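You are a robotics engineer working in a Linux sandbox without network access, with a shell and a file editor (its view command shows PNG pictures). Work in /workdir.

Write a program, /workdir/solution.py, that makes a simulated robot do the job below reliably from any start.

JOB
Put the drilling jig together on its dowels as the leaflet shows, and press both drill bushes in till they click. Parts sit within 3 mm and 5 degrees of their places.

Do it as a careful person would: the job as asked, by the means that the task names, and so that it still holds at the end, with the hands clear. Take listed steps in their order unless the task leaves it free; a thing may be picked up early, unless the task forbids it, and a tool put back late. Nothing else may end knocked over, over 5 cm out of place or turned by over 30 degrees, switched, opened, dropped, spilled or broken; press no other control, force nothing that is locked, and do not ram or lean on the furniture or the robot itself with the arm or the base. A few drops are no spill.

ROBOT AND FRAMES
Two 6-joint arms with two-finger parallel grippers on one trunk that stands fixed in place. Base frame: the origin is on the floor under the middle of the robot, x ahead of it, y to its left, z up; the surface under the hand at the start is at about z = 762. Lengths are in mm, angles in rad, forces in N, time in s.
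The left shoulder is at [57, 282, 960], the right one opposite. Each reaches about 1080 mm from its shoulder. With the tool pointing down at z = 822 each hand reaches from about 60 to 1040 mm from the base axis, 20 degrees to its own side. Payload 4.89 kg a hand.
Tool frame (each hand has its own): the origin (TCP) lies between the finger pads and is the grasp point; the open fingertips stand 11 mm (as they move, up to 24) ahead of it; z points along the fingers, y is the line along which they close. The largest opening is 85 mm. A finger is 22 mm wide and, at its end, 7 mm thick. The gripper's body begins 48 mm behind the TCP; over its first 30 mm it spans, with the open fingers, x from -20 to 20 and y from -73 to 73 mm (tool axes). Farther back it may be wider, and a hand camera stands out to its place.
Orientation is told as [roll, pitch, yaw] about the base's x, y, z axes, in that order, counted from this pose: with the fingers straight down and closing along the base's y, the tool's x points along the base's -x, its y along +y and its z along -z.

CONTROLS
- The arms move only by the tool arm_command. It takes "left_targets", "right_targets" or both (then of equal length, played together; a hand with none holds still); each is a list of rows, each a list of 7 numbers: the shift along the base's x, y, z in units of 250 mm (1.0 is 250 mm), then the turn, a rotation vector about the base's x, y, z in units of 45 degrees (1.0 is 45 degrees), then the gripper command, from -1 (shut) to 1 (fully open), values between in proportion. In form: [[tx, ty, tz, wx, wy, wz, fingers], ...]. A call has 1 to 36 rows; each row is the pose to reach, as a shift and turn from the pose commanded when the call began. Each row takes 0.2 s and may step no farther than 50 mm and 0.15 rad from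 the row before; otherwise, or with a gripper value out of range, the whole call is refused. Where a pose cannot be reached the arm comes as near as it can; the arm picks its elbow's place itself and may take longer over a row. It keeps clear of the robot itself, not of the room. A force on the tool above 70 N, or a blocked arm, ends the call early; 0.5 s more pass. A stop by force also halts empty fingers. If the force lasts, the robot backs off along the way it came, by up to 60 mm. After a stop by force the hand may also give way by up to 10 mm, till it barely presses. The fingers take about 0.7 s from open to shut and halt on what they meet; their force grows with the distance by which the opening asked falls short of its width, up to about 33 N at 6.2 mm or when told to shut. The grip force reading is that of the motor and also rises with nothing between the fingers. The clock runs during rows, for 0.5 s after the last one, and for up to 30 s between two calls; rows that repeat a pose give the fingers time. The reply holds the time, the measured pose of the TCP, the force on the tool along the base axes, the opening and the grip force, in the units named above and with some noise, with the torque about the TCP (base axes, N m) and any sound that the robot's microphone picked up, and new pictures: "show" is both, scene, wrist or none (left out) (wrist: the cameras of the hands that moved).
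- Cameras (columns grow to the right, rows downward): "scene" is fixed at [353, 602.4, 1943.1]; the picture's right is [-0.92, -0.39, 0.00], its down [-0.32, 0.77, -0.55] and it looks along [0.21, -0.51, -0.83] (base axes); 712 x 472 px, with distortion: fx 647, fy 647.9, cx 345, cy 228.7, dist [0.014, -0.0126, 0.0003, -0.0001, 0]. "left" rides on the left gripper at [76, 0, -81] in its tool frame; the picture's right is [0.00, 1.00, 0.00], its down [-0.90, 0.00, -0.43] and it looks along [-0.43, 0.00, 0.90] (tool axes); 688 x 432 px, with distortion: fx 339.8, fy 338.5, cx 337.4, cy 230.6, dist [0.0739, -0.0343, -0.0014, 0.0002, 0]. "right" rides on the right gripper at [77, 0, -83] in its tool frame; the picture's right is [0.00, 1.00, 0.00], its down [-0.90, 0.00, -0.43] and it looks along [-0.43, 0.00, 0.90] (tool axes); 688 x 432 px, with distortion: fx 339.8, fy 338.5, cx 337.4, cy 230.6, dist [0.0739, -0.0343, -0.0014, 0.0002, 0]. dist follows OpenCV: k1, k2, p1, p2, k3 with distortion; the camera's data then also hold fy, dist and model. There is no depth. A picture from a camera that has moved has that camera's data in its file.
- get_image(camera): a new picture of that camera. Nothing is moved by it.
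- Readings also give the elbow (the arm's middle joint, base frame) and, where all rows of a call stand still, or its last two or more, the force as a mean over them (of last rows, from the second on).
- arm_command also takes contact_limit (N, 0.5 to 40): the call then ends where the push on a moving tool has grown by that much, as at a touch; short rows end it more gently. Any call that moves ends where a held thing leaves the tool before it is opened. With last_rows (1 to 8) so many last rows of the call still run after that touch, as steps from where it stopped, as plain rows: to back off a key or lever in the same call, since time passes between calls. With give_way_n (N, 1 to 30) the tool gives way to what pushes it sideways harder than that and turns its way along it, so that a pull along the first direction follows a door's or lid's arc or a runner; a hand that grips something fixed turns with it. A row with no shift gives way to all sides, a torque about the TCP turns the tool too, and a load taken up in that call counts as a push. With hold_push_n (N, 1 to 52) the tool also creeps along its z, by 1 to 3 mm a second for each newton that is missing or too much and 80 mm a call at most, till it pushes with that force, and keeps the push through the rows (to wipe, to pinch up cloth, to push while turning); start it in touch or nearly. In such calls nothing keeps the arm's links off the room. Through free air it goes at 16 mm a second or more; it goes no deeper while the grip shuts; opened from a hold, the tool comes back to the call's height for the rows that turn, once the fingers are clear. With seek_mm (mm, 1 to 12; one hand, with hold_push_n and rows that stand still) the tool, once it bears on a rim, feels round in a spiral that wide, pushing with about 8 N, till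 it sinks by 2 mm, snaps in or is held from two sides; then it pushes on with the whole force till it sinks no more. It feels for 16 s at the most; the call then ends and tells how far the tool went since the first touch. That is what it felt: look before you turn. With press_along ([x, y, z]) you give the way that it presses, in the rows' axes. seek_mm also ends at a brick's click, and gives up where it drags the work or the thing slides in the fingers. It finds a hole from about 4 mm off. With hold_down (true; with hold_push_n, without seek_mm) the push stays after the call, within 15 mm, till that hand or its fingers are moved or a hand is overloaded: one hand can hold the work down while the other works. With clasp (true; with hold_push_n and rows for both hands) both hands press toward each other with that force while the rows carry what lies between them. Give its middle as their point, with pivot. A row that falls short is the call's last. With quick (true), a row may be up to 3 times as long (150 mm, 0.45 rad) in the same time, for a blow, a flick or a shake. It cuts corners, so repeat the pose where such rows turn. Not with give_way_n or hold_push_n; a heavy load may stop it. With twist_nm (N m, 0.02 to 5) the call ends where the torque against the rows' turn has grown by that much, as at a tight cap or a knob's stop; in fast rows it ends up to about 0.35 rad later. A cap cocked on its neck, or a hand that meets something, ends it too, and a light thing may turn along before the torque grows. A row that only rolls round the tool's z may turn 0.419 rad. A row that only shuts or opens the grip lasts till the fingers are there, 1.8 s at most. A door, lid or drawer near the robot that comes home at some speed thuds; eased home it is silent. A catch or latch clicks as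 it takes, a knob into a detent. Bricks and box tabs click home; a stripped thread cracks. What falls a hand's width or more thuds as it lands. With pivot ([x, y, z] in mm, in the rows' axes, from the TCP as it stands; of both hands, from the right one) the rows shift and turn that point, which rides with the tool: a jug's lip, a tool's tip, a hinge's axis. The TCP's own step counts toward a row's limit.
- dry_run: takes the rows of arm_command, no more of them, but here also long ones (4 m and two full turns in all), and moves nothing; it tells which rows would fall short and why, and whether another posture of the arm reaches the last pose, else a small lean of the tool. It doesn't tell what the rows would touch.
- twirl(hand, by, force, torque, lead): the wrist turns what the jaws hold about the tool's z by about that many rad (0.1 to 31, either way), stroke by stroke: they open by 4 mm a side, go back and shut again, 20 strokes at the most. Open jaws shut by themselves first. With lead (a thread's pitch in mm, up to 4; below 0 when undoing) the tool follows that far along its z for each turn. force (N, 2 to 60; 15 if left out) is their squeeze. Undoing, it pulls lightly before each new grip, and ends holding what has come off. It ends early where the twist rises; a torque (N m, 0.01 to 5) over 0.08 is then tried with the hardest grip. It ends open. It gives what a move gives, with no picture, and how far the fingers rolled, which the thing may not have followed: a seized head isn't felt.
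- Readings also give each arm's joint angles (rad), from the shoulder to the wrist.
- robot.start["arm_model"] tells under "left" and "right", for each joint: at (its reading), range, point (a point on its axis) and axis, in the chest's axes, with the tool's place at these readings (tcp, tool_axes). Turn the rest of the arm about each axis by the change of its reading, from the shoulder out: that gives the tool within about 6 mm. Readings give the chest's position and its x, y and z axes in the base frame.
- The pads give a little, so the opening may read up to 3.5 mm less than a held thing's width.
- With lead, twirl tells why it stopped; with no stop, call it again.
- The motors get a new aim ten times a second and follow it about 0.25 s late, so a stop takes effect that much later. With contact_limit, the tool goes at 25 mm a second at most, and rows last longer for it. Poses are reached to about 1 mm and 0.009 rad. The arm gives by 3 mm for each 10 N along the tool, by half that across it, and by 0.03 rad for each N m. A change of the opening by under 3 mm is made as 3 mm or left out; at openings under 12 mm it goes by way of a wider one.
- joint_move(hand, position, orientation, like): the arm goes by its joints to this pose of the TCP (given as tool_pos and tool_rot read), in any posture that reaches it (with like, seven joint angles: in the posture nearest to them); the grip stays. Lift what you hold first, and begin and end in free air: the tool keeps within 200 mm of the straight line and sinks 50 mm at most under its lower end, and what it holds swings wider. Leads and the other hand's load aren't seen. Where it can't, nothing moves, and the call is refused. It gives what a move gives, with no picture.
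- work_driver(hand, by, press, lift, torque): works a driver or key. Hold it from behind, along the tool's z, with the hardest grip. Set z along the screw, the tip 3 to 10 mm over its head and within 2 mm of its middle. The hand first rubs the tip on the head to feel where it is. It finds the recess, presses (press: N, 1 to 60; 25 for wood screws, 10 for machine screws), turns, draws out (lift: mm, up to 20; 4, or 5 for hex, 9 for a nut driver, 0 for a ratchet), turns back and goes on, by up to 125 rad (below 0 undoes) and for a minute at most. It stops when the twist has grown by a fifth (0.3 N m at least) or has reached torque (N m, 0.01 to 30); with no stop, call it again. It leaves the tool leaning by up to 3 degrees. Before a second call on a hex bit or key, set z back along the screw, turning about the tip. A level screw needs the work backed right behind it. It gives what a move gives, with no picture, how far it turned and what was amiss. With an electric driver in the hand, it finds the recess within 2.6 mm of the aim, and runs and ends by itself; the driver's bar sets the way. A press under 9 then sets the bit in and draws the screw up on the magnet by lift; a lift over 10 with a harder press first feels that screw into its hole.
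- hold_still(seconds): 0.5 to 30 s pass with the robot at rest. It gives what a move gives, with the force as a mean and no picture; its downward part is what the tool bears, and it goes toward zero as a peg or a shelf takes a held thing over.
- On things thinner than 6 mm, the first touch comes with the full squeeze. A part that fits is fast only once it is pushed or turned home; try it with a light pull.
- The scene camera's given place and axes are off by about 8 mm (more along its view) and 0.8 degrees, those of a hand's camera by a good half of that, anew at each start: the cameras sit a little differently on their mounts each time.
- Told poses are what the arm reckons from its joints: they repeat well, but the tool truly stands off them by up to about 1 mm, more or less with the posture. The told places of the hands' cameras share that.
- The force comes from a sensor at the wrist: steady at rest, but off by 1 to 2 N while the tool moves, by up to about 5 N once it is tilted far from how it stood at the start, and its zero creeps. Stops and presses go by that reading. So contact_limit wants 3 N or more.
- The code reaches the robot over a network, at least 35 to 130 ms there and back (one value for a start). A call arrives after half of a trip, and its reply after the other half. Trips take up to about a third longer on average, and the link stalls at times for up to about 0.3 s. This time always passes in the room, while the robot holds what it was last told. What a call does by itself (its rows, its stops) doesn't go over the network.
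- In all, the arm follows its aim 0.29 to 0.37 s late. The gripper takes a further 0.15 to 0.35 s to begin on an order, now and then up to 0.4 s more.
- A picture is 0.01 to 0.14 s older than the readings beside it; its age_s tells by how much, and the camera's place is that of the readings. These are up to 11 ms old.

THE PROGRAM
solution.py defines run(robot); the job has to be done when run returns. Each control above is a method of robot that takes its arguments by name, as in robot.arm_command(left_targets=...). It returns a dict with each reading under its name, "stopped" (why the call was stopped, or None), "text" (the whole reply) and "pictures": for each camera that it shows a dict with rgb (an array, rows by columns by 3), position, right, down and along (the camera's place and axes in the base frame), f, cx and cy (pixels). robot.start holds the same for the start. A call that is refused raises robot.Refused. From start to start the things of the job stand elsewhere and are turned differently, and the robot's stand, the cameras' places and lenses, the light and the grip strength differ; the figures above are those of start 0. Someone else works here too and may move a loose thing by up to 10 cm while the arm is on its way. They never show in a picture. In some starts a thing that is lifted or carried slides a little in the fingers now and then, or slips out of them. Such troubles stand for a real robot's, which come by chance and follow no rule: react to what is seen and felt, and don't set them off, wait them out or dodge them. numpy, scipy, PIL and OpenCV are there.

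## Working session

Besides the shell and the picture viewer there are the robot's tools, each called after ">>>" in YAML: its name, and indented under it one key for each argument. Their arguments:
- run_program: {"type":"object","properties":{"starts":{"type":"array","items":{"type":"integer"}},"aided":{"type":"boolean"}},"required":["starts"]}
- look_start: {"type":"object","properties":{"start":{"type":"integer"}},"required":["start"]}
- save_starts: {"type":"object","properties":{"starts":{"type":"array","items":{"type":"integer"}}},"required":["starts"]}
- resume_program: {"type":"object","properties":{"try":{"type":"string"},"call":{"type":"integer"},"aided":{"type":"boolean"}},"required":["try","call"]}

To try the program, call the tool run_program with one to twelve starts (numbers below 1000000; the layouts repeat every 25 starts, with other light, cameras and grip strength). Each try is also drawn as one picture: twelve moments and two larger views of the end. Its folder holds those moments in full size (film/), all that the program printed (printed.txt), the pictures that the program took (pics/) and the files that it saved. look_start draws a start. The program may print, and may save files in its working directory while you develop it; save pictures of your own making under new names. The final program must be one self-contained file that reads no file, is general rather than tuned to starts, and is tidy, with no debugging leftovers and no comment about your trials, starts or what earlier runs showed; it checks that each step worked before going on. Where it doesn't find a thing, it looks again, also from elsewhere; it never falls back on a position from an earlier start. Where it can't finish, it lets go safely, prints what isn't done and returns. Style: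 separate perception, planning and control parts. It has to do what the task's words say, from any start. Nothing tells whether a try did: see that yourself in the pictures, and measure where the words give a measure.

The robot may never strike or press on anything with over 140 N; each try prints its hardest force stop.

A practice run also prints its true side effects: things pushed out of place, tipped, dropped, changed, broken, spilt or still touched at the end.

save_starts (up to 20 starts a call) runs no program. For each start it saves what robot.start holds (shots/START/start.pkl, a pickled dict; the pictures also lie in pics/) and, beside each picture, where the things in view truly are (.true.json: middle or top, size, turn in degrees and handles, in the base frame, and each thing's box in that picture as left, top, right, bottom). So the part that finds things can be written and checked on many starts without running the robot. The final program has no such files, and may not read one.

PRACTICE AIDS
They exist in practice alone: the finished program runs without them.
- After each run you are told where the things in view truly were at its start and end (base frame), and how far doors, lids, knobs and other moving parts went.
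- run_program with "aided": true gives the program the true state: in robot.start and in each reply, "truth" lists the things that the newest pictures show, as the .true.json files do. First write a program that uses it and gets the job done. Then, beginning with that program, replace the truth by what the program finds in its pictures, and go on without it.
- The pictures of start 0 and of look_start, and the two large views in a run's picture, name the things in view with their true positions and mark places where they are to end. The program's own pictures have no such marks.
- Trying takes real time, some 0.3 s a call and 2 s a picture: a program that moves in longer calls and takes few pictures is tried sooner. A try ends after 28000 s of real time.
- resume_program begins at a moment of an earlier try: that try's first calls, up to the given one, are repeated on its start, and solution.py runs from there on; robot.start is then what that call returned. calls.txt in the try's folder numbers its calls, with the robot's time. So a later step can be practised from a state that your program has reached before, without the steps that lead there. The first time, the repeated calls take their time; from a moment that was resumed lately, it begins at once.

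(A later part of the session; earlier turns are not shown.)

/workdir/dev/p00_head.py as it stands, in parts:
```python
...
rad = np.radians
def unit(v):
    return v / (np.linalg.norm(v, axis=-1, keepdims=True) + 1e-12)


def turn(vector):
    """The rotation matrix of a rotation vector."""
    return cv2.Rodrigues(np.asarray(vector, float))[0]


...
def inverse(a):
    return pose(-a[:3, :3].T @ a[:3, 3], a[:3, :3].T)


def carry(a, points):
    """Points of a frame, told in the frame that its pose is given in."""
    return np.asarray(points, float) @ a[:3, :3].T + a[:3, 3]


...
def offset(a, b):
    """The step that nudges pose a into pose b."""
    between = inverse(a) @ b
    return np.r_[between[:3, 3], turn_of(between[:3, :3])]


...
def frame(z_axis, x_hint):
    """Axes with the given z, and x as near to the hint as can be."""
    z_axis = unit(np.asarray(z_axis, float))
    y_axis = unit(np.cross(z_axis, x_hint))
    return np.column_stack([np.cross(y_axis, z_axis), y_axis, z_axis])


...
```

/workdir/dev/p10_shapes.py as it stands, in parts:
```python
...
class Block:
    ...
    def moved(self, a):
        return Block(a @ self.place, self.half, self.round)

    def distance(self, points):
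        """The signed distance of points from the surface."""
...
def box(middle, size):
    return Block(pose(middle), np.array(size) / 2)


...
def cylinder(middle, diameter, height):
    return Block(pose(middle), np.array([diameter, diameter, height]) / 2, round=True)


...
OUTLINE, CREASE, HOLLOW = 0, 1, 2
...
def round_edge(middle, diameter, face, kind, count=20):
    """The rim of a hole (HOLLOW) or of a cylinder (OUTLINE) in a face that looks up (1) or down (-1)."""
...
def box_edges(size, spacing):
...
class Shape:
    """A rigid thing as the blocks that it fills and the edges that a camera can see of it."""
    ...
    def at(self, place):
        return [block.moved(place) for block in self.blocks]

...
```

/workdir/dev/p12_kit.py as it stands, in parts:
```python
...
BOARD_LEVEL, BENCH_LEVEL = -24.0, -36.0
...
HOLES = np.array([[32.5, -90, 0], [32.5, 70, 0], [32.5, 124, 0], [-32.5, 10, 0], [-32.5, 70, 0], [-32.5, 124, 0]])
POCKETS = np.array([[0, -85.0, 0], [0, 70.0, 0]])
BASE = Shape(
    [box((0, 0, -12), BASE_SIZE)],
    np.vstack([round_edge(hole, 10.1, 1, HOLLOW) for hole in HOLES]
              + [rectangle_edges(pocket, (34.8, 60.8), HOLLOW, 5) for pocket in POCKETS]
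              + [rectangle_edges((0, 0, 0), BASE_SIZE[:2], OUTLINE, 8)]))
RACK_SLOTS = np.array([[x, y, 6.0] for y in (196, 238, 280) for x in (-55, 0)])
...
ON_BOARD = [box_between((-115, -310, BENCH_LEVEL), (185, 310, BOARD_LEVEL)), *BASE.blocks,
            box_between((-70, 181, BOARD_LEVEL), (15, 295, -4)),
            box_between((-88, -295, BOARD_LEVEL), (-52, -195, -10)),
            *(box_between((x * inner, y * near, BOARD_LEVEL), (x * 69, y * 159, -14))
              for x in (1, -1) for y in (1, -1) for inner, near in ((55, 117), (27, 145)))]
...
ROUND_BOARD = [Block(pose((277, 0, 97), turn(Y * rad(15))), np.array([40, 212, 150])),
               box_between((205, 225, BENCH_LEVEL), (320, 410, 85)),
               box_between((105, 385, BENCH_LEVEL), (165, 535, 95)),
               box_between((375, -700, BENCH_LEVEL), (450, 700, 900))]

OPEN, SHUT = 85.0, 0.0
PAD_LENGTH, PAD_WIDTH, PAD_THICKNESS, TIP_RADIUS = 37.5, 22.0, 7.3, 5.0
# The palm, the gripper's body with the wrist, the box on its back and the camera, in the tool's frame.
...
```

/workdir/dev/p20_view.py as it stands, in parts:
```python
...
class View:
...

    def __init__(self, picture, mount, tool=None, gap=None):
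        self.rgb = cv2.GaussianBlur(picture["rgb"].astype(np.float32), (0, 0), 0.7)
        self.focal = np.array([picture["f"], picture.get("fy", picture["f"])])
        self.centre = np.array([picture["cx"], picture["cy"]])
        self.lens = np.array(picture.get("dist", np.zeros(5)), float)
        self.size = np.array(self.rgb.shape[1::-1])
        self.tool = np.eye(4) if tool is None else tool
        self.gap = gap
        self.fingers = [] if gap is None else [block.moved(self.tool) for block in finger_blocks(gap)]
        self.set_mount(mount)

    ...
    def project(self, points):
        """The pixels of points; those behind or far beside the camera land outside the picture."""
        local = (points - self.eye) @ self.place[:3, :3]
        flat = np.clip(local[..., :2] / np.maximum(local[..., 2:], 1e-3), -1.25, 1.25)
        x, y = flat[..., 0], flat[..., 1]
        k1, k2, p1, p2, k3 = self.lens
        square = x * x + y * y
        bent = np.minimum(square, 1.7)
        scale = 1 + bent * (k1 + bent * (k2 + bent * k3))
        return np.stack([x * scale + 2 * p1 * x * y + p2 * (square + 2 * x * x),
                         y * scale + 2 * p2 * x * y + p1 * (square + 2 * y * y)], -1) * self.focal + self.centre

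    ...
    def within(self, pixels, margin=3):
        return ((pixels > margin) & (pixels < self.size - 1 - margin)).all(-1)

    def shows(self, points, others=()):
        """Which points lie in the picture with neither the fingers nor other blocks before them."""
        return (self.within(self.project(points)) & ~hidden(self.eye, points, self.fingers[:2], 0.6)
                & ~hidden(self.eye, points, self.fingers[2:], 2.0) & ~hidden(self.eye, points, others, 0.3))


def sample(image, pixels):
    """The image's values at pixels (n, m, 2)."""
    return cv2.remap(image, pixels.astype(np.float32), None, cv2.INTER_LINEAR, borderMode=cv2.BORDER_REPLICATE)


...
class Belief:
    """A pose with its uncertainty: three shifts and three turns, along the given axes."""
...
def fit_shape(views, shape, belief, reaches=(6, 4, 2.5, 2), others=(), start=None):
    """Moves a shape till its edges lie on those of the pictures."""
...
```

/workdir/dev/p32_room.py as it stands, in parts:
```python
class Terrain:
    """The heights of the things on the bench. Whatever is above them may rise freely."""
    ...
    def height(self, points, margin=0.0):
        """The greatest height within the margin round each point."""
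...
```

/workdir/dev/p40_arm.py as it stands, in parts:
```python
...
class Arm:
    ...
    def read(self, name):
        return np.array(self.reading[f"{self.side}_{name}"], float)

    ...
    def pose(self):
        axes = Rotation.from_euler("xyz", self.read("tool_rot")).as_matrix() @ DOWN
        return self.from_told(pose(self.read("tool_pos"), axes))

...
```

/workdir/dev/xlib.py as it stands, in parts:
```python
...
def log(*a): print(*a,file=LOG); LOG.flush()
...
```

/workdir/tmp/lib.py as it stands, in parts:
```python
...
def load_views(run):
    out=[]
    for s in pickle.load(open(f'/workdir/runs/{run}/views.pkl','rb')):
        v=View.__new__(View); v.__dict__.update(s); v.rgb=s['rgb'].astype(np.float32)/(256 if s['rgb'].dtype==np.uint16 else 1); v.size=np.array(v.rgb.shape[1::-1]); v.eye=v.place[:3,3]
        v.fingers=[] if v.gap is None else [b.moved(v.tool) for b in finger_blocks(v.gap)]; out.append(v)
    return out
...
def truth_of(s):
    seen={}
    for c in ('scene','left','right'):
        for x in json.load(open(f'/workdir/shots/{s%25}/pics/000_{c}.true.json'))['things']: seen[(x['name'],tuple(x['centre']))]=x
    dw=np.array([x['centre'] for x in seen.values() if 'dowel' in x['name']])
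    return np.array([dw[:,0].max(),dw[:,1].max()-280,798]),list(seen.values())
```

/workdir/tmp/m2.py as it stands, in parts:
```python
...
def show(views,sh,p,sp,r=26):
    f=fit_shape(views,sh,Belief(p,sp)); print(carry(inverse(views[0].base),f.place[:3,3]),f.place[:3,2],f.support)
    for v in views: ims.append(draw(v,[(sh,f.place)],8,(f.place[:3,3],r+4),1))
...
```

View /workdir/tmp/a.png

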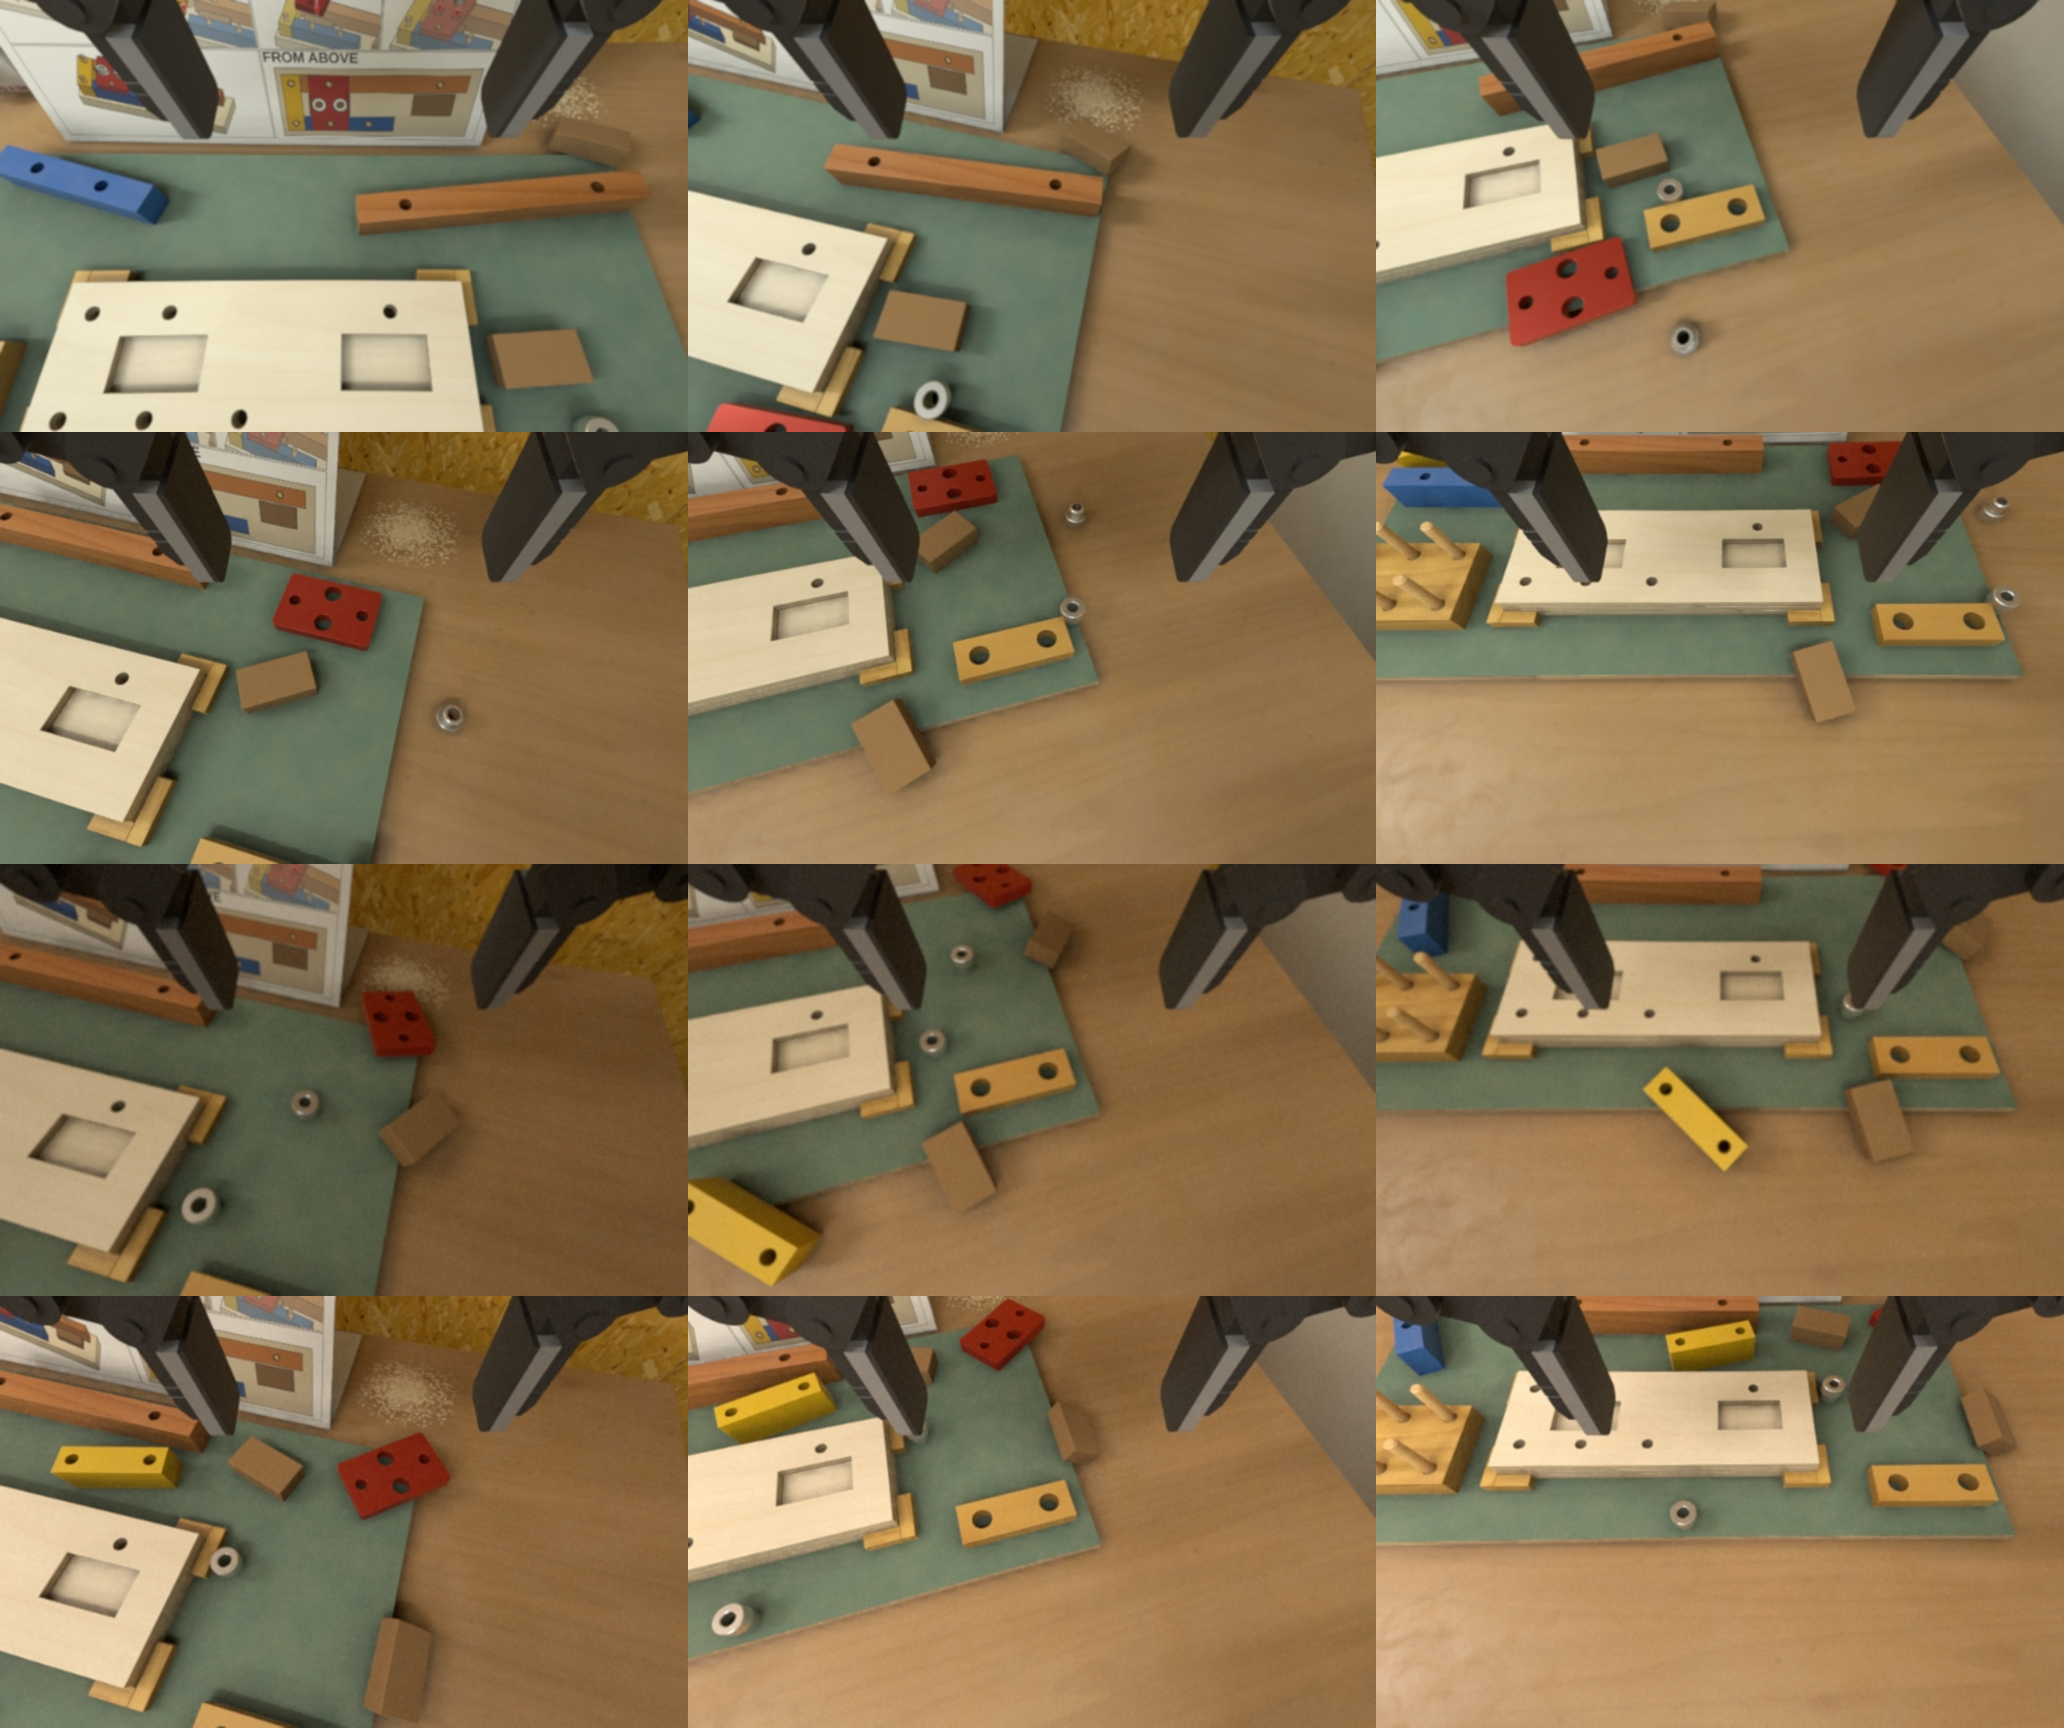

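```bash
cd /workdir; cat > dev/p14_parts.py <<'E'


def drilled(size, holes, spacing):
    """A box with holes (x, y, diameter) through it along its z."""
    rims = [round_edge(np.array([x, y, face * size[2] / 2]), diameter, face, HOLLOW)
            for x, y, diameter in holes for face in (1, -1)]
    return Shape([box((0, 0, 0), size)], np.vstack([box_edges(size, spacing)] + rims))


def bar_shape(length, hole):
    return drilled((length, 26, 30), [(hole, 0, 10.4), (-hole, 0, 10.4)], 3 + length / 80)


def bridge_shape():
    shape = drilled((91, 58, 12), [(32.5, 0, 10.4), (-32.5, 0, 10.4), (0, 16, 16), (0, -16, 16)], 3.5)
    off_corner = (np.abs(shape.edges[:, 0]) < 41) | (np.abs(shape.edges[:, 1]) < 24.5)
    return Shape(shape.blocks, shape.edges[off_corner])


def dowel_shape():
    return Shape([cylinder((0, 0, 0), 10, 59)],
                 np.vstack([round_edge(Z * 29.5 * face, 9.2, face, OUTLINE) for face in (1, -1)]))


def bush_shape():
    rims = [round_edge(Z * 10.2, 21.6, 1, OUTLINE, 28), round_edge(Z * 0.7, 21.6, -1, OUTLINE, 24),
            round_edge(Z * -10.2, 15.2, -1, OUTLINE, 24)]
    bores = [round_edge(Z * 10.0 * face, 10, face, HOLLOW, 14) for face in (1, -1)]
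    return Shape([cylinder((0, 0, 5.5), 22, 10), cylinder((0, 0, -5), 16, 11)], np.vstack(rims + bores))


@dataclass(eq=False)
class Kind:
    """A kind of part. Its frame lies in its middle, with z up as it sits in the jig and x along it."""

    name: str
    shape: Shape
    colour: tuple     # log(red / green), log(blue / green)
    variance: tuple   # how far that colour may be off, in the same terms
    rests: list       # the turns that bring it into each way that it can lie on a flat top
    depth: float      # how far it sinks from its first touch with the jig till it is home
    reversible: bool = True

    @property
    def round(self):
        return self.shape.blocks[0].round

    @functools.cached_property
    def skin(self):
        return np.vstack([block.skin(6) for block in self.shape.blocks])

    @functools.cached_property
    def radius(self):
        return np.linalg.norm(self.skin, axis=1).max()

    @functools.cached_property
    def symmetries(self):
        """The turns that leave it the same."""
        spins = np.linspace(0, 2 * np.pi, 24 if self.round else 2, endpoint=False)
        flips = (0, np.pi) if self.reversible else (0,)
        return np.array([pose(rotation=turn(X * flip) @ turn(Z * spin)) for flip in flips for spin in spins])


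UPRIGHT, UPSIDE_DOWN, ON_SIDE, ON_END = np.eye(3), turn(Y * np.pi), turn(X * np.pi / 2), turn(Y * np.pi / 2)
BOX_RESTS = [UPRIGHT, ON_SIDE, ON_END]
PAD = Kind("backing pad", drilled((60, 34, 20), [], 3), (0.38, -0.52), (0.12, 0.25), BOX_RESTS, 8)
DOWEL = Kind("dowel", dowel_shape(), (0.33, -0.6), (0.12, 0.3), [UPRIGHT, ON_END], 16)
FENCE = Kind("long fence", bar_shape(240, 80), (0.68, -0.7), (0.16, 0.35), BOX_RESTS, 44)
GUIDE = Kind("short guide", bar_shape(140, 30), (-0.5, 0.4), (0.45, 0.3), BOX_RESTS, 44)
STOP = Kind("end stop", bar_shape(91, 32.5), (0.25, -2.0), (0.15, 0.8), BOX_RESTS, 44)
BRIDGE = Kind("bush bridge", bridge_shape(), (1.6, -0.4), (0.6, 0.6), BOX_RESTS, 14)
BUSH = Kind("drill bush", bush_shape(), (0.1, -0.2), (0.12, 0.2), [UPRIGHT, UPSIDE_DOWN, ON_END, turn(Y * rad(75))],
            11, reversible=False)
PARTS = [FENCE, GUIDE, STOP, BRIDGE, PAD, PAD, BUSH, BUSH, *[DOWEL] * 6]

# The leaflet's steps, in its order: the kind of part and its place in the jig's frame.
LENGTHWISE = turn(Z * np.pi / 2)
STEPS = [*((PAD, pose(pocket + 2 * Z, LENGTHWISE)) for pocket in POCKETS),
         *((DOWEL, pose(hole + 14 * Z)) for hole in HOLES),
         (FENCE, pose((32.5, -10, 15), LENGTHWISE)), (GUIDE, pose((-32.5, 40, 15), LENGTHWISE)),
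         (STOP, pose((0, 124, 15))), (BRIDGE, pose((0, 70, 36))),
         (BUSH, pose((0, 86, 41.5))), (BUSH, pose((0, 54, 41.5)))]
E
cat >> tmp/lib.py <<'E'
KINDS={k.name:k for k in (PAD,DOWEL,FENCE,GUIDE,STOP,BRIDGE,BUSH)}; KINDS['long dowel']=DOWEL
def true_pose(x,o):
    k=KINDS[x['name']]; c=np.array(x['centre'])-o; yaw=rad(x['yaw']); t=x['tilt']
    if k is BRIDGE: yaw+=np.pi/2
    R=turn(Z*yaw)
    if k.round: R=R@turn(Y*rad(t))
    elif t==90: R=R@ON_SIDE
    elif t:
        n=unit((c-np.clip(c,(-115,-310,-99),(185,310,99))))
        R=turn(np.cross(Z,n)*rad(t))@R
    return k,pose(c,R)
def true_parts(s):
    o,L=truth_of(s); return [true_pose(x,o)+(x['tilt'],) for x in L if x['name'] in KINDS]
DS=[50,51,53,54,55,57,60,63,65,69,72,73]
E
cat > tmp/t6.py <<'E'
exec(open('/workdir/tmp/lib.py').read())
import collections
C=collections.defaultdict(list)
for s in DS:
    V=load_views(f'007_start{s}'); P=true_parts(s); blocks=[b for k,p,t in P for b in k.shape.at(p)]+ON_BOARD
    for v in V[4:8]+V[12:]:
        def col(pts,bl):
            ok=v.shows(pts,bl)
            if ok.sum()<3: return None
            c=np.log(sample(v.rgb,v.project(pts[ok])[None])[0]+4); return np.column_stack([c[:,0]-c[:,1],c[:,2]-c[:,1],c[:,1]])
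        g=np.array(list(itertools.product(range(-100,180,10),range(-300,300,10),[-23.])))
        mat=np.median(col(g,blocks),0); C['rawmat'].append(mat[None])
        b=col(np.array(list(itertools.product(range(-45,45,10),range(-140,140,10),[1.]))),blocks)
        if b is not None: C['rawbase'].append(np.median(b,0)[None]); C['base'].append(b-mat)
        C['mat'].append(col(g,blocks)-mat)
        b=col(np.array(list(itertools.product(range(-300,180,10),range(-500,500,10),[-35.]))),blocks)
        C['bench'].append(b-mat)
        for k,p,t in P:
            if t: continue
            pts=carry(p,np.vstack([carry(b.place,np.random.uniform(-.75,.75,(30,3))*b.half) for b in k.shape.blocks]))
            c=col(pts,[b for k2,p2,_ in P if p2 is not p for b in k2.shape.at(p2)]+ON_BOARD)
            if c is not None: C[k.name].append(c-mat); C['raw'+k.name].append(c)
for n,c in sorted(C.items()):
    c=np.vstack(c); print(f'{n:16s}',*[np.percentile(c[:,i],(3,16,50,84,97)).round(2) for i in range(3)])
E
python tmp/t6.py
```

```text
backing pad      [0.43 0.44 0.45 0.46 0.48] [-0.35 -0.31 -0.29 -0.26 -0.25] [-0.5  -0.18 -0.05  0.02  0.12]
base             [0.22 0.23 0.24 0.26 0.29] [-0.06 -0.    0.02  0.04  0.05] [-0.12  0.55  0.73  0.8   0.86]
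bench            [0.33 0.38 0.42 0.45 0.48] [-0.35 -0.27 -0.2  -0.11 -0.02] [-0.23 -0.04  0.2   0.37  0.51]
bush bridge      [0.77 1.37 1.46 1.54 1.79] [-0.63 -0.51 -0.35 -0.21 -0.02] [-2.22 -1.33 -1.17 -1.02 -0.85]
dowel            [0.35 0.4  0.45 0.5  0.54] [-0.55 -0.45 -0.34 -0.28 -0.21] [-0.25 -0.07  0.18  0.4   0.65]
drill bush       [0.07 0.11 0.22 0.27 0.36] [-0.21 -0.04  0.04  0.09  0.16] [-1.12 -0.37  0.05  0.36  0.63]
end stop         [0.37 0.38 0.39 0.41 0.44] [-2.21 -1.94 -1.44 -1.19 -1.01] [-0.33 -0.05  0.41  0.57  0.62]
long fence       [0.58 0.6  0.63 0.65 0.68] [-0.67 -0.55 -0.46 -0.37 -0.31] [-0.8  -0.47 -0.18  0.03  0.12]
mat              [-0.04 -0.02  0.    0.02  0.12] [-0.08 -0.02  0.    0.02  0.03] [-0.53 -0.21  0.    0.11  0.21]
rawbacking pad   [0.25 0.28 0.31 0.35 0.38] [-0.63 -0.58 -0.55 -0.52 -0.48] [3.89 4.23 4.35 4.49 4.63]
rawbase          [0.05 0.07 0.11 0.14 0.2 ] [-0.32 -0.28 -0.24 -0.22 -0.19] [5.   5.07 5.14 5.24 5.4 ]
rawbush bridge   [0.65 1.21 1.33 1.41 1.66] [-0.9  -0.78 -0.61 -0.46 -0.28] [2.21 3.05 3.26 3.47 3.78]
rawdowel         [0.22 0.26 0.32 0.39 0.44] [-0.84 -0.74 -0.63 -0.55 -0.48] [4.12 4.32 4.58 4.84 5.05]
rawdrill bush    [-0.09 -0.02  0.08  0.16  0.23] [-0.48 -0.32 -0.24 -0.17 -0.11] [3.27 4.   4.45 4.78 5.07]
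rawend stop      [0.19 0.22 0.26 0.31 0.37] [-2.48 -2.22 -1.72 -1.45 -1.26] [4.08 4.35 4.81 5.02 5.08]
rawlong fence    [0.41 0.45 0.49 0.54 0.61] [-0.97 -0.84 -0.73 -0.63 -0.56] [3.61 3.91 4.25 4.48 4.62]
rawmat           [-0.2  -0.17 -0.13 -0.09 -0.03] [-0.34 -0.3  -0.27 -0.24 -0.22] [4.26 4.33 4.39 4.51 4.67]
rawshort guide   [-0.69 -0.5  -0.35 -0.3  -0.25] [0.29 0.34 0.38 0.43 0.54] [3.16 3.94 4.33 4.45 4.65]
short guide      [-0.53 -0.37 -0.22 -0.17 -0.13] [0.57 0.62 0.65 0.69 0.85] [-1.24 -0.54 -0.05  0.07  0.15]
```

```bash
cd /workdir; cat > tmp/t7.py <<'E'
exec(open('/workdir/tmp/lib.py').read())
g=np.array(list(itertools.product(range(-100,180,10),range(-300,300,10),[-23.])))
for s in DS[:5]:
    V=load_views(f'007_start{s}'); out=[]
    for v in V:
        ok=v.shows(g,ON_BOARD); c=np.log(sample(v.rgb,v.project(g[ok])[None])[0]+4); m=np.median(np.column_stack([c[:,0]-c[:,1],c[:,2]-c[:,1]]),0); out.append(m)
    print(s,*(np.array(out).T*100).round().astype(int),sep='\n')
E
python tmp/t7.py
```

```text
50
[-18 -19 -18 -17 -18 -17 -18 -17 -18 -19 -19 -18 -18 -18 -18 -18]
[-23 -22 -23 -24 -24 -25 -23 -24 -23 -23 -24 -24 -23 -22 -24 -25]
51
[ -3  -3  -1  -2  -2  -1  -2  -2 -12 -12 -11 -12 -12 -12 -13 -12]
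[-35 -34 -35 -35 -35 -35 -36 -36 -29 -29 -31 -31 -29 -28 -30 -31]
53
[-11 -11 -12 -12 -12 -12 -12 -12 -17 -17 -17 -17 -17 -17 -16 -16]
[-27 -27 -26 -27 -27 -26 -27 -27 -23 -22 -23 -22 -22 -21 -23 -23]
54
[-11 -11 -10 -11 -11 -11 -12 -10 -12 -12 -10 -11 -11 -10 -11 -11]
[-29 -29 -28 -29 -29 -30 -29 -30 -28 -28 -29 -29 -29 -28 -29 -29]
55
[-14 -14 -13 -14 -13 -14 -14 -13 -16 -17 -16 -16 -16 -15 -16 -16]
[-28 -27 -28 -28 -28 -28 -28 -29 -27 -26 -27 -28 -27 -25 -27 -28]
```

```bash
cd /workdir; python - <<'E'
p='dev/p14_parts.py'; s=open(p).read()
s=s.replace("(0.38, -0.52), (0.12, 0.25)","(0.45, -0.29), (0.05, 0.09)").replace("(0.33, -0.6), (0.12, 0.3)","(0.45, -0.34), (0.09, 0.16)")
s=s.replace("(0.68, -0.7), (0.16, 0.35)","(0.64, -0.47), (0.07, 0.2)").replace("(-0.5, 0.4), (0.45, 0.3)","(-0.3, 0.67), (0.3, 0.2)")
s=s.replace("(0.25, -2.0), (0.15, 0.8)","(0.39, -1.6), (0.1, 0.55)").replace("(1.6, -0.4), (0.6, 0.6)","(1.45, -0.35), (0.4, 0.35)").replace("(0.1, -0.2), (0.12, 0.2)","(0.21, 0.03), (0.11, 0.15)")
s=s.replace("# log(red / green), log(blue / green)","# log(red / green) and log(blue / green), less those of the board")
open(p,'w').write(s)
p='dev/p20_view.py'; s=open(p).read()
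s=s.replace("def __init__(self, picture, mount, tool=None, gap=None):","def __init__(self, picture, mount, tool=None, gap=None, cast=(0.0, 0.0)):")
s=s.replace("        self.gap = gap\n","        self.gap, self.cast = gap, cast\n")
s=s.replace('''        local = (points - self.eye) @ self.place[:3, :3]
        flat = np.clip(''','''        return self.pixels_of((points - self.eye) @ self.place[:3, :3])

    def pixels_of(self, local):
        flat = np.clip(''')
s=s.replace('''

def sample(image, pixels):''','''
    @functools.cached_property
    def open_view(self):
        """Where the picture isn't covered by the fingers; its rim doesn't count."""
        mask = np.zeros(self.rgb.shape[:2], np.uint8)
        mask[3:-3, 3:-3] = 1
        for block in self.fingers:
            cv2.fillConvexPoly(mask, cv2.convexHull(self.project(block.skin(15)).astype(np.int32)), 0)
        return cv2.erode(mask, np.ones((7, 7), np.uint8)).astype(bool)

    def index(self, pixels):
        """Indices into the picture's arrays; what lies outside comes onto the rim."""
        whole = np.clip(pixels + 0.5, 0, self.size - 1).astype(np.intp)
        return whole[..., 1], whole[..., 0]

    @functools.cached_property
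    def colours(self):
        """Each pixel's colour in the terms of Kind.colour."""
        levels = np.log(cv2.blur(self.rgb, (3, 3)) + 4)
        return levels[..., ::2] - levels[..., 1:2] - np.float32(self.cast)

    @functools.cached_property
    def edge_maps(self):
        """For edges that run in each of eight directions, how clearly one lies near each pixel."""
        across, down = (cv2.Sobel(self.rgb, cv2.CV_32F, i, 1 - i, scale=0.25) for i in (1, 0))
        xx, xy, yy = (cv2.blur((a * b).sum(2), (3, 3)) for a, b in ((across, across), (across, down), (down, down)))
        floor = 3 + 0.05 * np.linalg.norm(self.rgb, axis=2)
        steps = [np.sqrt(np.maximum(xx * s * s - 2 * xy * s * c + yy * c * c, 0))
                 for s, c in ((float(np.sin(a)), float(np.cos(a))) for a in np.arange(8) * np.pi / 8)]
        clear = [np.maximum(step - 1.6 * steps[k - 4], 0) for k, step in enumerate(steps)]
        return np.array([cv2.GaussianBlur(cv2.dilate(c / (c + floor), np.ones((3, 3))), (0, 0), 1.0) for c in clear])


def sample(image, pixels):''')
open(p,'w').write(s)
E
cat > dev/p26_find.py <<'E'


# ======================================================================================
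# Perception: finding the parts
# ======================================================================================


@dataclass
class Sighting:
    place: np.ndarray
    merit: float  # 0 to 1: how well edges and colour bear it out


def colour_cast(views):
    """The colour that the green board has in a camera's pictures."""
    grid = np.array(list(itertools.product(range(-105, 180, 10), range(-300, 300, 10), [BOARD_LEVEL + 1])))
    colours = np.vstack([view.colours[view.index(view.project(grid[view.shows(grid, ON_BOARD)]))] for view in views])
    return np.median(colours[colours[:, 0] < np.median(colours[:, 0]) + 0.1], axis=0)


def likeness(view, kind, index):
    """How much the picture's pixels look like the kind, from 0 to 1."""
    return 1 / (1 + (((view.colours[index] - kind.colour) / kind.variance) ** 2).sum(-1) ** 2 / 4)


def colour_votes(view, kind, places):
    """For each pose, how many points inside the part have its colour, and how many are in view."""
    in_camera = inverse(view.place) @ places
    index = view.index(view.pixels_of(kind.core @ in_camera[:, :3, :3].transpose(0, 2, 1) + in_camera[:, None, :3, 3]))
    shown = view.open_view[index]
    return (likeness(view, kind, index) * shown).sum(1), shown.sum(1)


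def edge_votes(view, kind, places):
    """For each pose, how many points on the part's edges lie on edges of the picture, and how many are in view."""
    in_camera = inverse(view.place) @ places
    axes, middle = in_camera[:, :3, :3].transpose(0, 2, 1), in_camera[:, None, :3, 3]
    rows = kind.shape.edges[::len(kind.shape.edges) // 45 | 1]
    points, tangents = rows[:, :3] @ axes + middle, rows[:, 3:6] @ axes
    eyes = -(middle @ in_camera[:, :3, :3])[:, 0]
    facing = np.any([eyes @ n.T > (n * rows[:, :3]).sum(1) for n in (rows[:, 6:9], rows[:, 9:12])], axis=0)
    if kind.round:
        for block in kind.shape.blocks:
            heights = block.place[2, 3] + np.linspace(-0.8, 0.8, int(block.half[2] / 2.5))[:, None] * block.half[2]
            core = middle + heights * axes[:, 2:]
            aside = unit(np.cross(axes[:, 2:], core)) * block.half[0]
            points = np.concatenate([points, core + aside, core - aside], axis=1)
        added = points.shape[1] - len(rows)
        tangents = np.concatenate([tangents, axes[:, 2:].repeat(added, 1)], axis=1)
        facing = np.concatenate([facing, np.ones((len(places), added), bool)], axis=1)
    way = tangents[..., :2] * points[..., 2:] - points[..., :2] * tangents[..., 2:]
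    direction = np.rint(np.arctan2(way[..., 1], way[..., 0]) * 8 / np.pi).astype(np.intp) % 8
    index = view.index(view.pixels_of(points))
    shown = facing & view.open_view[index]
    return (view.edge_maps[(direction, *index)] * shown).sum(1), shown.sum(1)


def share(votes, views, kind, places, doubt):
    """The share of votes over all views; doubt is so many votes against, for poses that hardly show."""
    yes, count = np.zeros((2, len(places)))
    for view in views:
        near = view.within(view.project(places[:, :3, 3]), -20)
        if near.any():
            found = votes(view, kind, places[near])
            yes[near] += found[0]
            count[near] += found[1]
    return yes / (count + doubt)


def likely_spots(views, kind, terrain, middle, reach):
    """Spots of a grid where the pictures have the kind's colour, with edges near by."""
    spacing = 2.5 if kind.round else 4.0
    low, high = np.maximum(middle[:2] - reach, SEARCHED[0]), np.minimum(middle[:2] + reach, SEARCHED[1])
    spots = np.stack(np.meshgrid(*(np.arange(a, b, spacing) for a, b in zip(low, high)), [0.0]), -1).reshape(-1, 3)
    spots[:, 2] = terrain.height(spots)
    spots = spots[spots[:, 2] < 46]
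    yes, count = np.zeros((2, len(spots)))
    for view in views:
        index = view.index(view.project(spots + 7 * Z))
        size = int(1.3 * min(kind.radius, 25) * view.focal[0] / (view.eye[2] - BOARD_LEVEL)) * 2 + 1
        busy = cv2.dilate(cv2.blur(view.edge_maps.max(0), (7, 7)), np.ones((size, size), np.uint8))[index] > 0.3
        colour = cv2.dilate(likeness(view, kind, ...).astype(np.float32), np.ones((7, 7), np.uint8))[index]
        yes += view.open_view[index] * busy * colour
        count += view.open_view[index]
    return spots[yes > np.maximum(0.6 * count, 0.5)]


def resting_places(kind, terrain, spots):
    """The poses in which the kind can rest with its middle over the spots: flat, or leaning on what is next to it."""
    angles, radii = np.linspace(0, 2 * np.pi, 24, endpoint=False), np.arange(1.0, kind.radius, 2)
    ways = np.column_stack([np.cos(angles), np.sin(angles), 0 * angles])
    rises = terrain.height(spots[:, None, None] + radii[:, None, None] * ways) - spots[:, 2:, None]
    nearest = (rises > 3).any(2).argmax(1)
    rises = rises[np.arange(len(spots)), nearest]
    away = -unit((rises > 3) @ ways)[:, None]
    step = np.where(rises > 3, rises, np.inf).min(1)[:, None]
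    apart = np.where(np.isfinite(step), radii[nearest, None], np.inf)
    places = []
    for rest in kind.rests:
        standing = kind.round and abs(rest[2, 2]) > 0.99
        span = np.pi if kind.reversible else 2 * np.pi
        yaws = [0] if standing else np.linspace(0, span, int(span * max(kind.radius, 16) / 5), endpoint=False)
        axes = np.array([turn(Z * yaw) @ rest for yaw in yaws])
        lift = -(kind.skin @ rest[2]).min()
        extent = (np.abs(away[:, 0] @ axes) @ np.abs(kind.skin).max(0)).T
        leaning = (apart < extent - 3) & (kind is not BUSH)
        angle = foot = np.zeros(leaning.shape)
        for _ in range(5):
            foot = (np.where(leaning, apart, 0) - lift * np.sin(angle)) / np.cos(angle)
            angle = np.where(leaning, np.arcsin(np.clip(step / np.maximum(foot + extent, 1), 0, 0.85)), 0)
        tipped = Rotation.from_rotvec((np.cross(Z, away) * angle[..., None]).reshape(-1, 3)).as_matrix()
        found = np.tile(np.eye(4), (*angle.shape, 1, 1))
        found[..., :3, :3] = tipped.reshape(*angle.shape, 3, 3) @ axes
        found[..., :3, 3] = spots[:, None]
        found[..., 2, 3] += np.where(leaning, step, 0) - foot * np.sin(angle) + lift * np.cos(angle)
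        places.append(found[(angle < 1) & (foot > -4)])
    return np.concatenate(places)


def sighting(views, kind, place, others, spread=3.0):
    """Refines a pose in which the part is thought to rest, and tells how well the pictures bear it out."""
    views = [view for view in views if view.shows(carry(place, kind.core), others).mean() > 0.25]
    if not views:
        return Sighting(place, 0.0)
    yaw = spread / max(kind.radius, 20)
    fit = fit_shape(views, kind.shape, Belief(place, (spread, spread, 0.5, 0.01, 0.01, yaw)), others=others)
    if len(views) > 1:
        free = fit_shape(views, kind.shape, Belief(place, (spread, spread, 3, 0.15, 0.15, yaw)), others=others)
        fit = free if free.support > fit.support + 0.02 else fit
    colour = share(colour_votes, views, kind, fit.place[None], 1)[0]
    return Sighting(fit.place, fit.support * fit.count / (fit.count + 10) * min(1, colour / 0.7))


def find_parts(views, kind, terrain, others, middle=np.zeros(3), reach=1000.0):
    """Sightings of the kind within reach of a point, the best first. others are the blocks of all else."""
    spots = likely_spots(views, kind, terrain, middle, reach)
    if not len(spots):
        return []
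    places = resting_places(kind, terrain, spots)
    colour = share(colour_votes, views, kind, places, 2)
    best = np.argsort(-colour)[:np.count_nonzero(colour > 0.6 * colour.max(initial=0))]
    places, score = places[best], colour[best] * share(edge_votes, views, kind, places[best], 25)
    sightings = []
    while len(sightings) < 9 and score.max(initial=0) > 0.08:
        place = places[score.argmax()]
        sightings.append(sighting(views, kind, place, others))
        apart = np.linalg.norm(places[:, :3, 3] - place[:3, 3], axis=1)
        alike = (places[:, :3, 2] @ place[:3, 2] > 0.7) if kind is BUSH else True
        score[(apart < max(kind.radius / 3, 9)) & alike] = 0
        score[apart < kind.radius] *= 0.85
    return sorted(sightings, key=lambda seen: -seen.merit)
E
python - <<'E'
p='/workdir/dev/p14_parts.py'; s=open(p).read()
s=s.replace('''    @functools.cached_property
    def radius(self):''','''    @functools.cached_property
    def core(self):
        """A few points spread through its inside."""
        corners = np.array([[1, 1, 1], [1, -1, -1], [-1, 1, -1], [-1, -1, 1], [0.4, -1, 1], [-0.4, 1, 1], [0, 0, -1]])
        return np.vstack([carry(block.place, corners * block.half * (0.55 if self.round else 0.75))
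                          for block in self.shape.blocks])

    @functools.cached_property
    def radius(self):''')
open(p,'w').write(s)
p='/workdir/dev/p12_kit.py'; s=open(p).read()
s=s.replace('''
OPEN, SHUT''','''SEARCHED = np.array([[-380.0, -520.0], [300.0, 520.0]])  # the corners of the area in which parts are looked for

OPEN, SHUT''')
open(p,'w').write(s)
E
cat >> tmp/lib.py <<'E'
def survey_views(s):
    V=load_views(f'007_start{s}')
    for k in (0,8):
        for v in V[k:k+8]: v.cast=(0,0)
        c=colour_cast(V[k:k+4])
        for v in V[k:k+8]: v.cast=c; v.__dict__.pop('colours',None)
    return V
def pose_err(k,a,b):
    if k.round:
        d=a[:3,2]@b[:3,2]; ang=np.degrees(np.arccos(np.clip(abs(d) if k.reversible else d,-1,1)))
    else: ang=min(np.degrees(np.linalg.norm(offset(a@S,b)[3:])) for S in k.symmetries)
    return np.linalg.norm(a[:3,3]-b[:3,3]),ang
E
cat > tmp/t8.py <<'E'
exec(open('/workdir/tmp/lib.py').read())
for s in [int(a) for a in sys.argv[1:]] or DS:
    V=survey_views(s); V=V[4:8]+V[12:]; P=true_parts(s)
    t=time.time(); [v.edge_maps for v in V]; print(s,'maps',round(time.time()-t,1))
    others=ON_BOARD+ROUND_BOARD+[b for p in RACK_SLOTS for b in DOWEL.shape.at(pose(p))]
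    for k,n in ((FENCE,1),(GUIDE,1),(STOP,1),(BRIDGE,1),(PAD,2),(BUSH,2)):
        t=time.time(); S=find_parts(V,k,Terrain(others),others); out=[]; acc=[]
        for x in S:
            e=min(pose_err(k,x.place,p) for k2,p,_ in P if k2 is k)
            dup=any(np.linalg.norm(x.place[:3,3]-a[:3,3])<k.radius*.8 for a in acc)
            if not dup: acc.append(x.place)
            if len(acc)<=n+1 and (not dup or k is BUSH and e[1]>30): out.append(f"{'~' if dup else ''}{x.merit:.2f}({e[0]:.1f},{e[1]:.0f})")
        for a in acc[:n]: others=others+k.shape.at(a)
        print(f'   {k.name:12s} {time.time()-t:.1f}s',*out)
E
python tmp/t8.py 53 63
```

```text
53 maps 0.4
   long fence   2.0s 0.89(0.4,0) 0.30(98.8,0)
   short guide  1.3s 0.80(0.5,0) 0.41(59.4,0)
   end stop     0.4s 0.60(0.8,1)
   bush bridge  0.7s 0.85(0.3,0)
   backing pad  11.5s 0.83(0.3,0) 0.45(1.2,2) 0.34(68.6,78)
   drill bush   24.9s 0.72(0.4,0) 0.49(248.1,89) 0.48(0.6,0)
63 maps 0.3
   long fence   3.7s 0.88(0.1,0)
   short guide  0.7s 0.87(0.4,0) 0.27(75.2,1)
   end stop     0.4s 0.82(0.7,1)
   bush bridge  1.0s 0.82(0.4,1)
   backing pad  10.9s 0.65(0.9,2) 0.56(0.6,1) 0.38(537.6,93)
   drill bush   21.3s 0.69(0.6,0) 0.66(0.1,4) ~0.42(5.0,177) ~0.40(2.5,180) 0.30(334.6,75)
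```

```bash
cd /workdir; cat > dev/p16_bench.py <<'E'


@dataclass(eq=False)
class Part:
    kind: Kind
    place: np.ndarray = None  # None while it isn't known, or a hand holds it
    step: int = None          # the step of the leaflet in which it was put into the jig


class Bench:
    """What is known of the things on the bench, in the work frame: the jig's frame as it was first found."""

    def __init__(self):
        self.base = np.eye(4)
        self.parts = [Part(kind) for kind in PARTS]

    def placed(self, without=None):
        return [part for part in self.parts if part is not without and part.place is not None]

    def blocks(self, without=None):
        return ([block.moved(self.base) for block in ON_BOARD] + ROUND_BOARD
                + [block for part in self.placed(without) for block in part.kind.shape.at(part.place)])

    def edge_points(self, without=None):
        """Points along the edges of the known things."""
        return np.vstack([carry(self.base, BASE.edges[:, :3])]
                         + [carry(part.place, part.kind.shape.edges[:, :3]) for part in self.placed(without)]
                         + [block.skin(3) if block.round else carry(block.place, box_edges(2 * block.half, 3)[:, :3])
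                            for block in self.blocks(without)])

    def terrain(self, without=None):
        return Terrain(self.blocks(without))

    def goal(self, step):
        return self.base @ STEPS[step][1]

    def move_base(self, base):
        """Takes a new pose of the base; what lies on the board has gone along with it."""
        change = base @ inverse(self.base)
        for part in self.placed():
            if ON_BOARD[0].moved(self.base).distance(part.place[:3, 3] * (1, 1, 0) + BOARD_LEVEL * Z) < 1:
                part.place = change @ part.place
        self.base = base
E
python - <<'E'
p='/workdir/dev/p26_find.py'; s=open(p).read()
a=s.index('def likely_spots'); b=s.index('def resting_places')
s=s[:a]+'''def likely_spots(views, kind, terrain, known_edges, middle, reach):
    """Spots of a grid where the pictures have the kind's colour, and edges near by that no known thing explains."""
    spacing = 2.5 if kind.round else 4.0
    low, high = np.maximum(middle[:2] - reach, SEARCHED[0]), np.minimum(middle[:2] + reach, SEARCHED[1])
    spots = np.stack(np.meshgrid(*(np.arange(a, b, spacing) for a, b in zip(low, high)), [0.0]), -1).reshape(-1, 3)
    spots[:, 2] = terrain.height(spots)
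    spots = spots[spots[:, 2] < 46]
    yes, count = np.zeros((2, len(spots)))
    for view in views:
        scale = view.focal[0] / (view.eye[2] - BOARD_LEVEL)

        def widened(image, radius):
            return cv2.dilate(image, np.ones((int(radius * scale) * 2 + 1,) * 2, np.uint8))

        explained = np.uint8(~view.open_view)
        explained[view.index(view.project(known_edges))] = 1
        strange = cv2.blur(view.edge_maps.max(0) * (1 - widened(explained, 4.5)), (7, 7))
        colour = likeness(view, kind, ...)
        index = view.index(view.project(spots + 7 * Z))
        yes += view.open_view[index] * (widened(strange, 6 if kind.round else 20)[index] > 0.25) * widened(colour, 2.5)[index]
        count += view.open_view[index]
    return spots[yes > np.maximum(0.6 * count, 0.5)]


'''+s[b:]
s=s.replace("(((view.colours[index] - kind.colour) / kind.variance) ** 2)","(((view.colours[index] - np.float32(kind.colour)) / np.float32(kind.variance)) ** 2)")
s=s.replace('''def find_parts(views, kind, terrain, others, middle=np.zeros(3), reach=1000.0):
    """Sightings of the kind within reach of a point, the best first. others are the blocks of all else."""
    spots = likely_spots(views, kind, terrain, middle, reach)
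''','''def find_part(views, bench, part, middle=np.zeros(3), reach=1000.0):
    """Sightings of the part within reach of a point, the best first."""
    kind, terrain, others = part.kind, bench.terrain(part), bench.blocks(part)
    spots = likely_spots(views, kind, terrain, bench.edge_points(part), middle, reach)
''')
s=s.replace("    colour = share(colour_votes, views, kind, places, 2)\n","    colour = share(colour_votes, views, kind, places, 2); DBG.append((spots,len(places)))\n")
open(p,'w').write(s)
E
cat > tmp/t8.py <<'E'
exec(open('/workdir/tmp/lib.py').read())
DBG=[]; ims=[]
for s in [int(a) for a in sys.argv[1:]] or DS:
    V=survey_views(s); V=V[4:8]+V[12:]; P=true_parts(s); print(s)
    B=Bench()
    for p,sl in zip(B.parts[8:],RACK_SLOTS): p.place=pose(sl)
    im=np.zeros((700,1060,3),np.uint8)
    for v in V:
        v.base=np.eye(4); xs=np.arange(310,-390,-1.); ys=np.arange(530,-530,-1.); Q=np.stack(np.broadcast_arrays(xs[:,None],ys[None],-17),-1); u=v.project(Q); ok=v.open_view[v.index(u)]
        im[ok]=sample(v.rgb,u)[ok][:,::-1]
    for k,parts in itertools.groupby(B.parts[:8],lambda p:p.kind):
        parts=list(parts); n=len(parts)
        t=time.time(); S=find_part(V,B,parts[0]); out=[]; acc=[]
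        for x in S:
            e=min(pose_err(k,x.place,p) for k2,p,_ in P if k2 is k)
            dup=any(np.linalg.norm(x.place[:3,3]-a[:3,3])<k.radius*.8 for a in acc)
            if not dup: acc.append(x.place)
            if len(acc)<=n+1 and (not dup or k is BUSH and e[1]>30): out.append(f"{'~' if dup else ''}{x.merit:.2f}({e[0]:.1f},{e[1]:.0f})"+(str(x.place[:3,3].round()) if e[0]>20 and x.merit>.33 else ''))
        for a,p in zip(acc,parts): p.place=a
        print(f'   {k.name:12s} {time.time()-t:.1f}s {len(DBG[-1][0])} {DBG[-1][1]}',*out)
        if k in (PAD,BUSH):
            for q in DBG[-1][0]: im[int(310-q[0]),int(530-q[1])]=(255,0,0) if k is PAD else (0,0,255)
    ims.append(im)
grid(ims[:4],2)
E
python tmp/t8.py 53 63
```

```text
53
   long fence   2.1s 707 154574 0.89(0.4,0) 0.30(98.8,0)
   short guide  1.3s 533 64440 0.80(0.5,0) 0.41(59.4,0)[159. 232.  -9.]
   end stop     0.3s 130 10464 0.60(0.8,1)
   bush bridge  0.6s 372 29294 0.85(0.3,0)
   backing pad  6.7s 3712 192938 0.83(0.3,0) 0.45(1.2,2) 0.34(68.6,78)[ 198. -223.  -11.]
   drill bush   4.7s 2977 125034 0.72(0.4,0) 0.49(248.1,89)[ 204. -185.  -20.] 0.48(0.6,0)
63
   long fence   3.9s 1310 269869 0.88(0.1,0)
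   short guide  0.7s 381 42979 0.87(0.4,0) 0.27(75.2,1)
   end stop     0.4s 179 14600 0.82(0.7,1)
   bush bridge  1.0s 475 42409 0.82(0.4,1)
   backing pad  5.3s 4401 214851 0.65(0.9,2) 0.56(0.6,1) 0.38(537.6,93)[198. 240. -23.]
   drill bush   5.2s 2924 122808 0.69(0.6,0) 0.66(0.1,4) ~0.42(5.0,177) ~0.40(2.5,180) 0.39(195.1,90)[212. -92.  22.]
```

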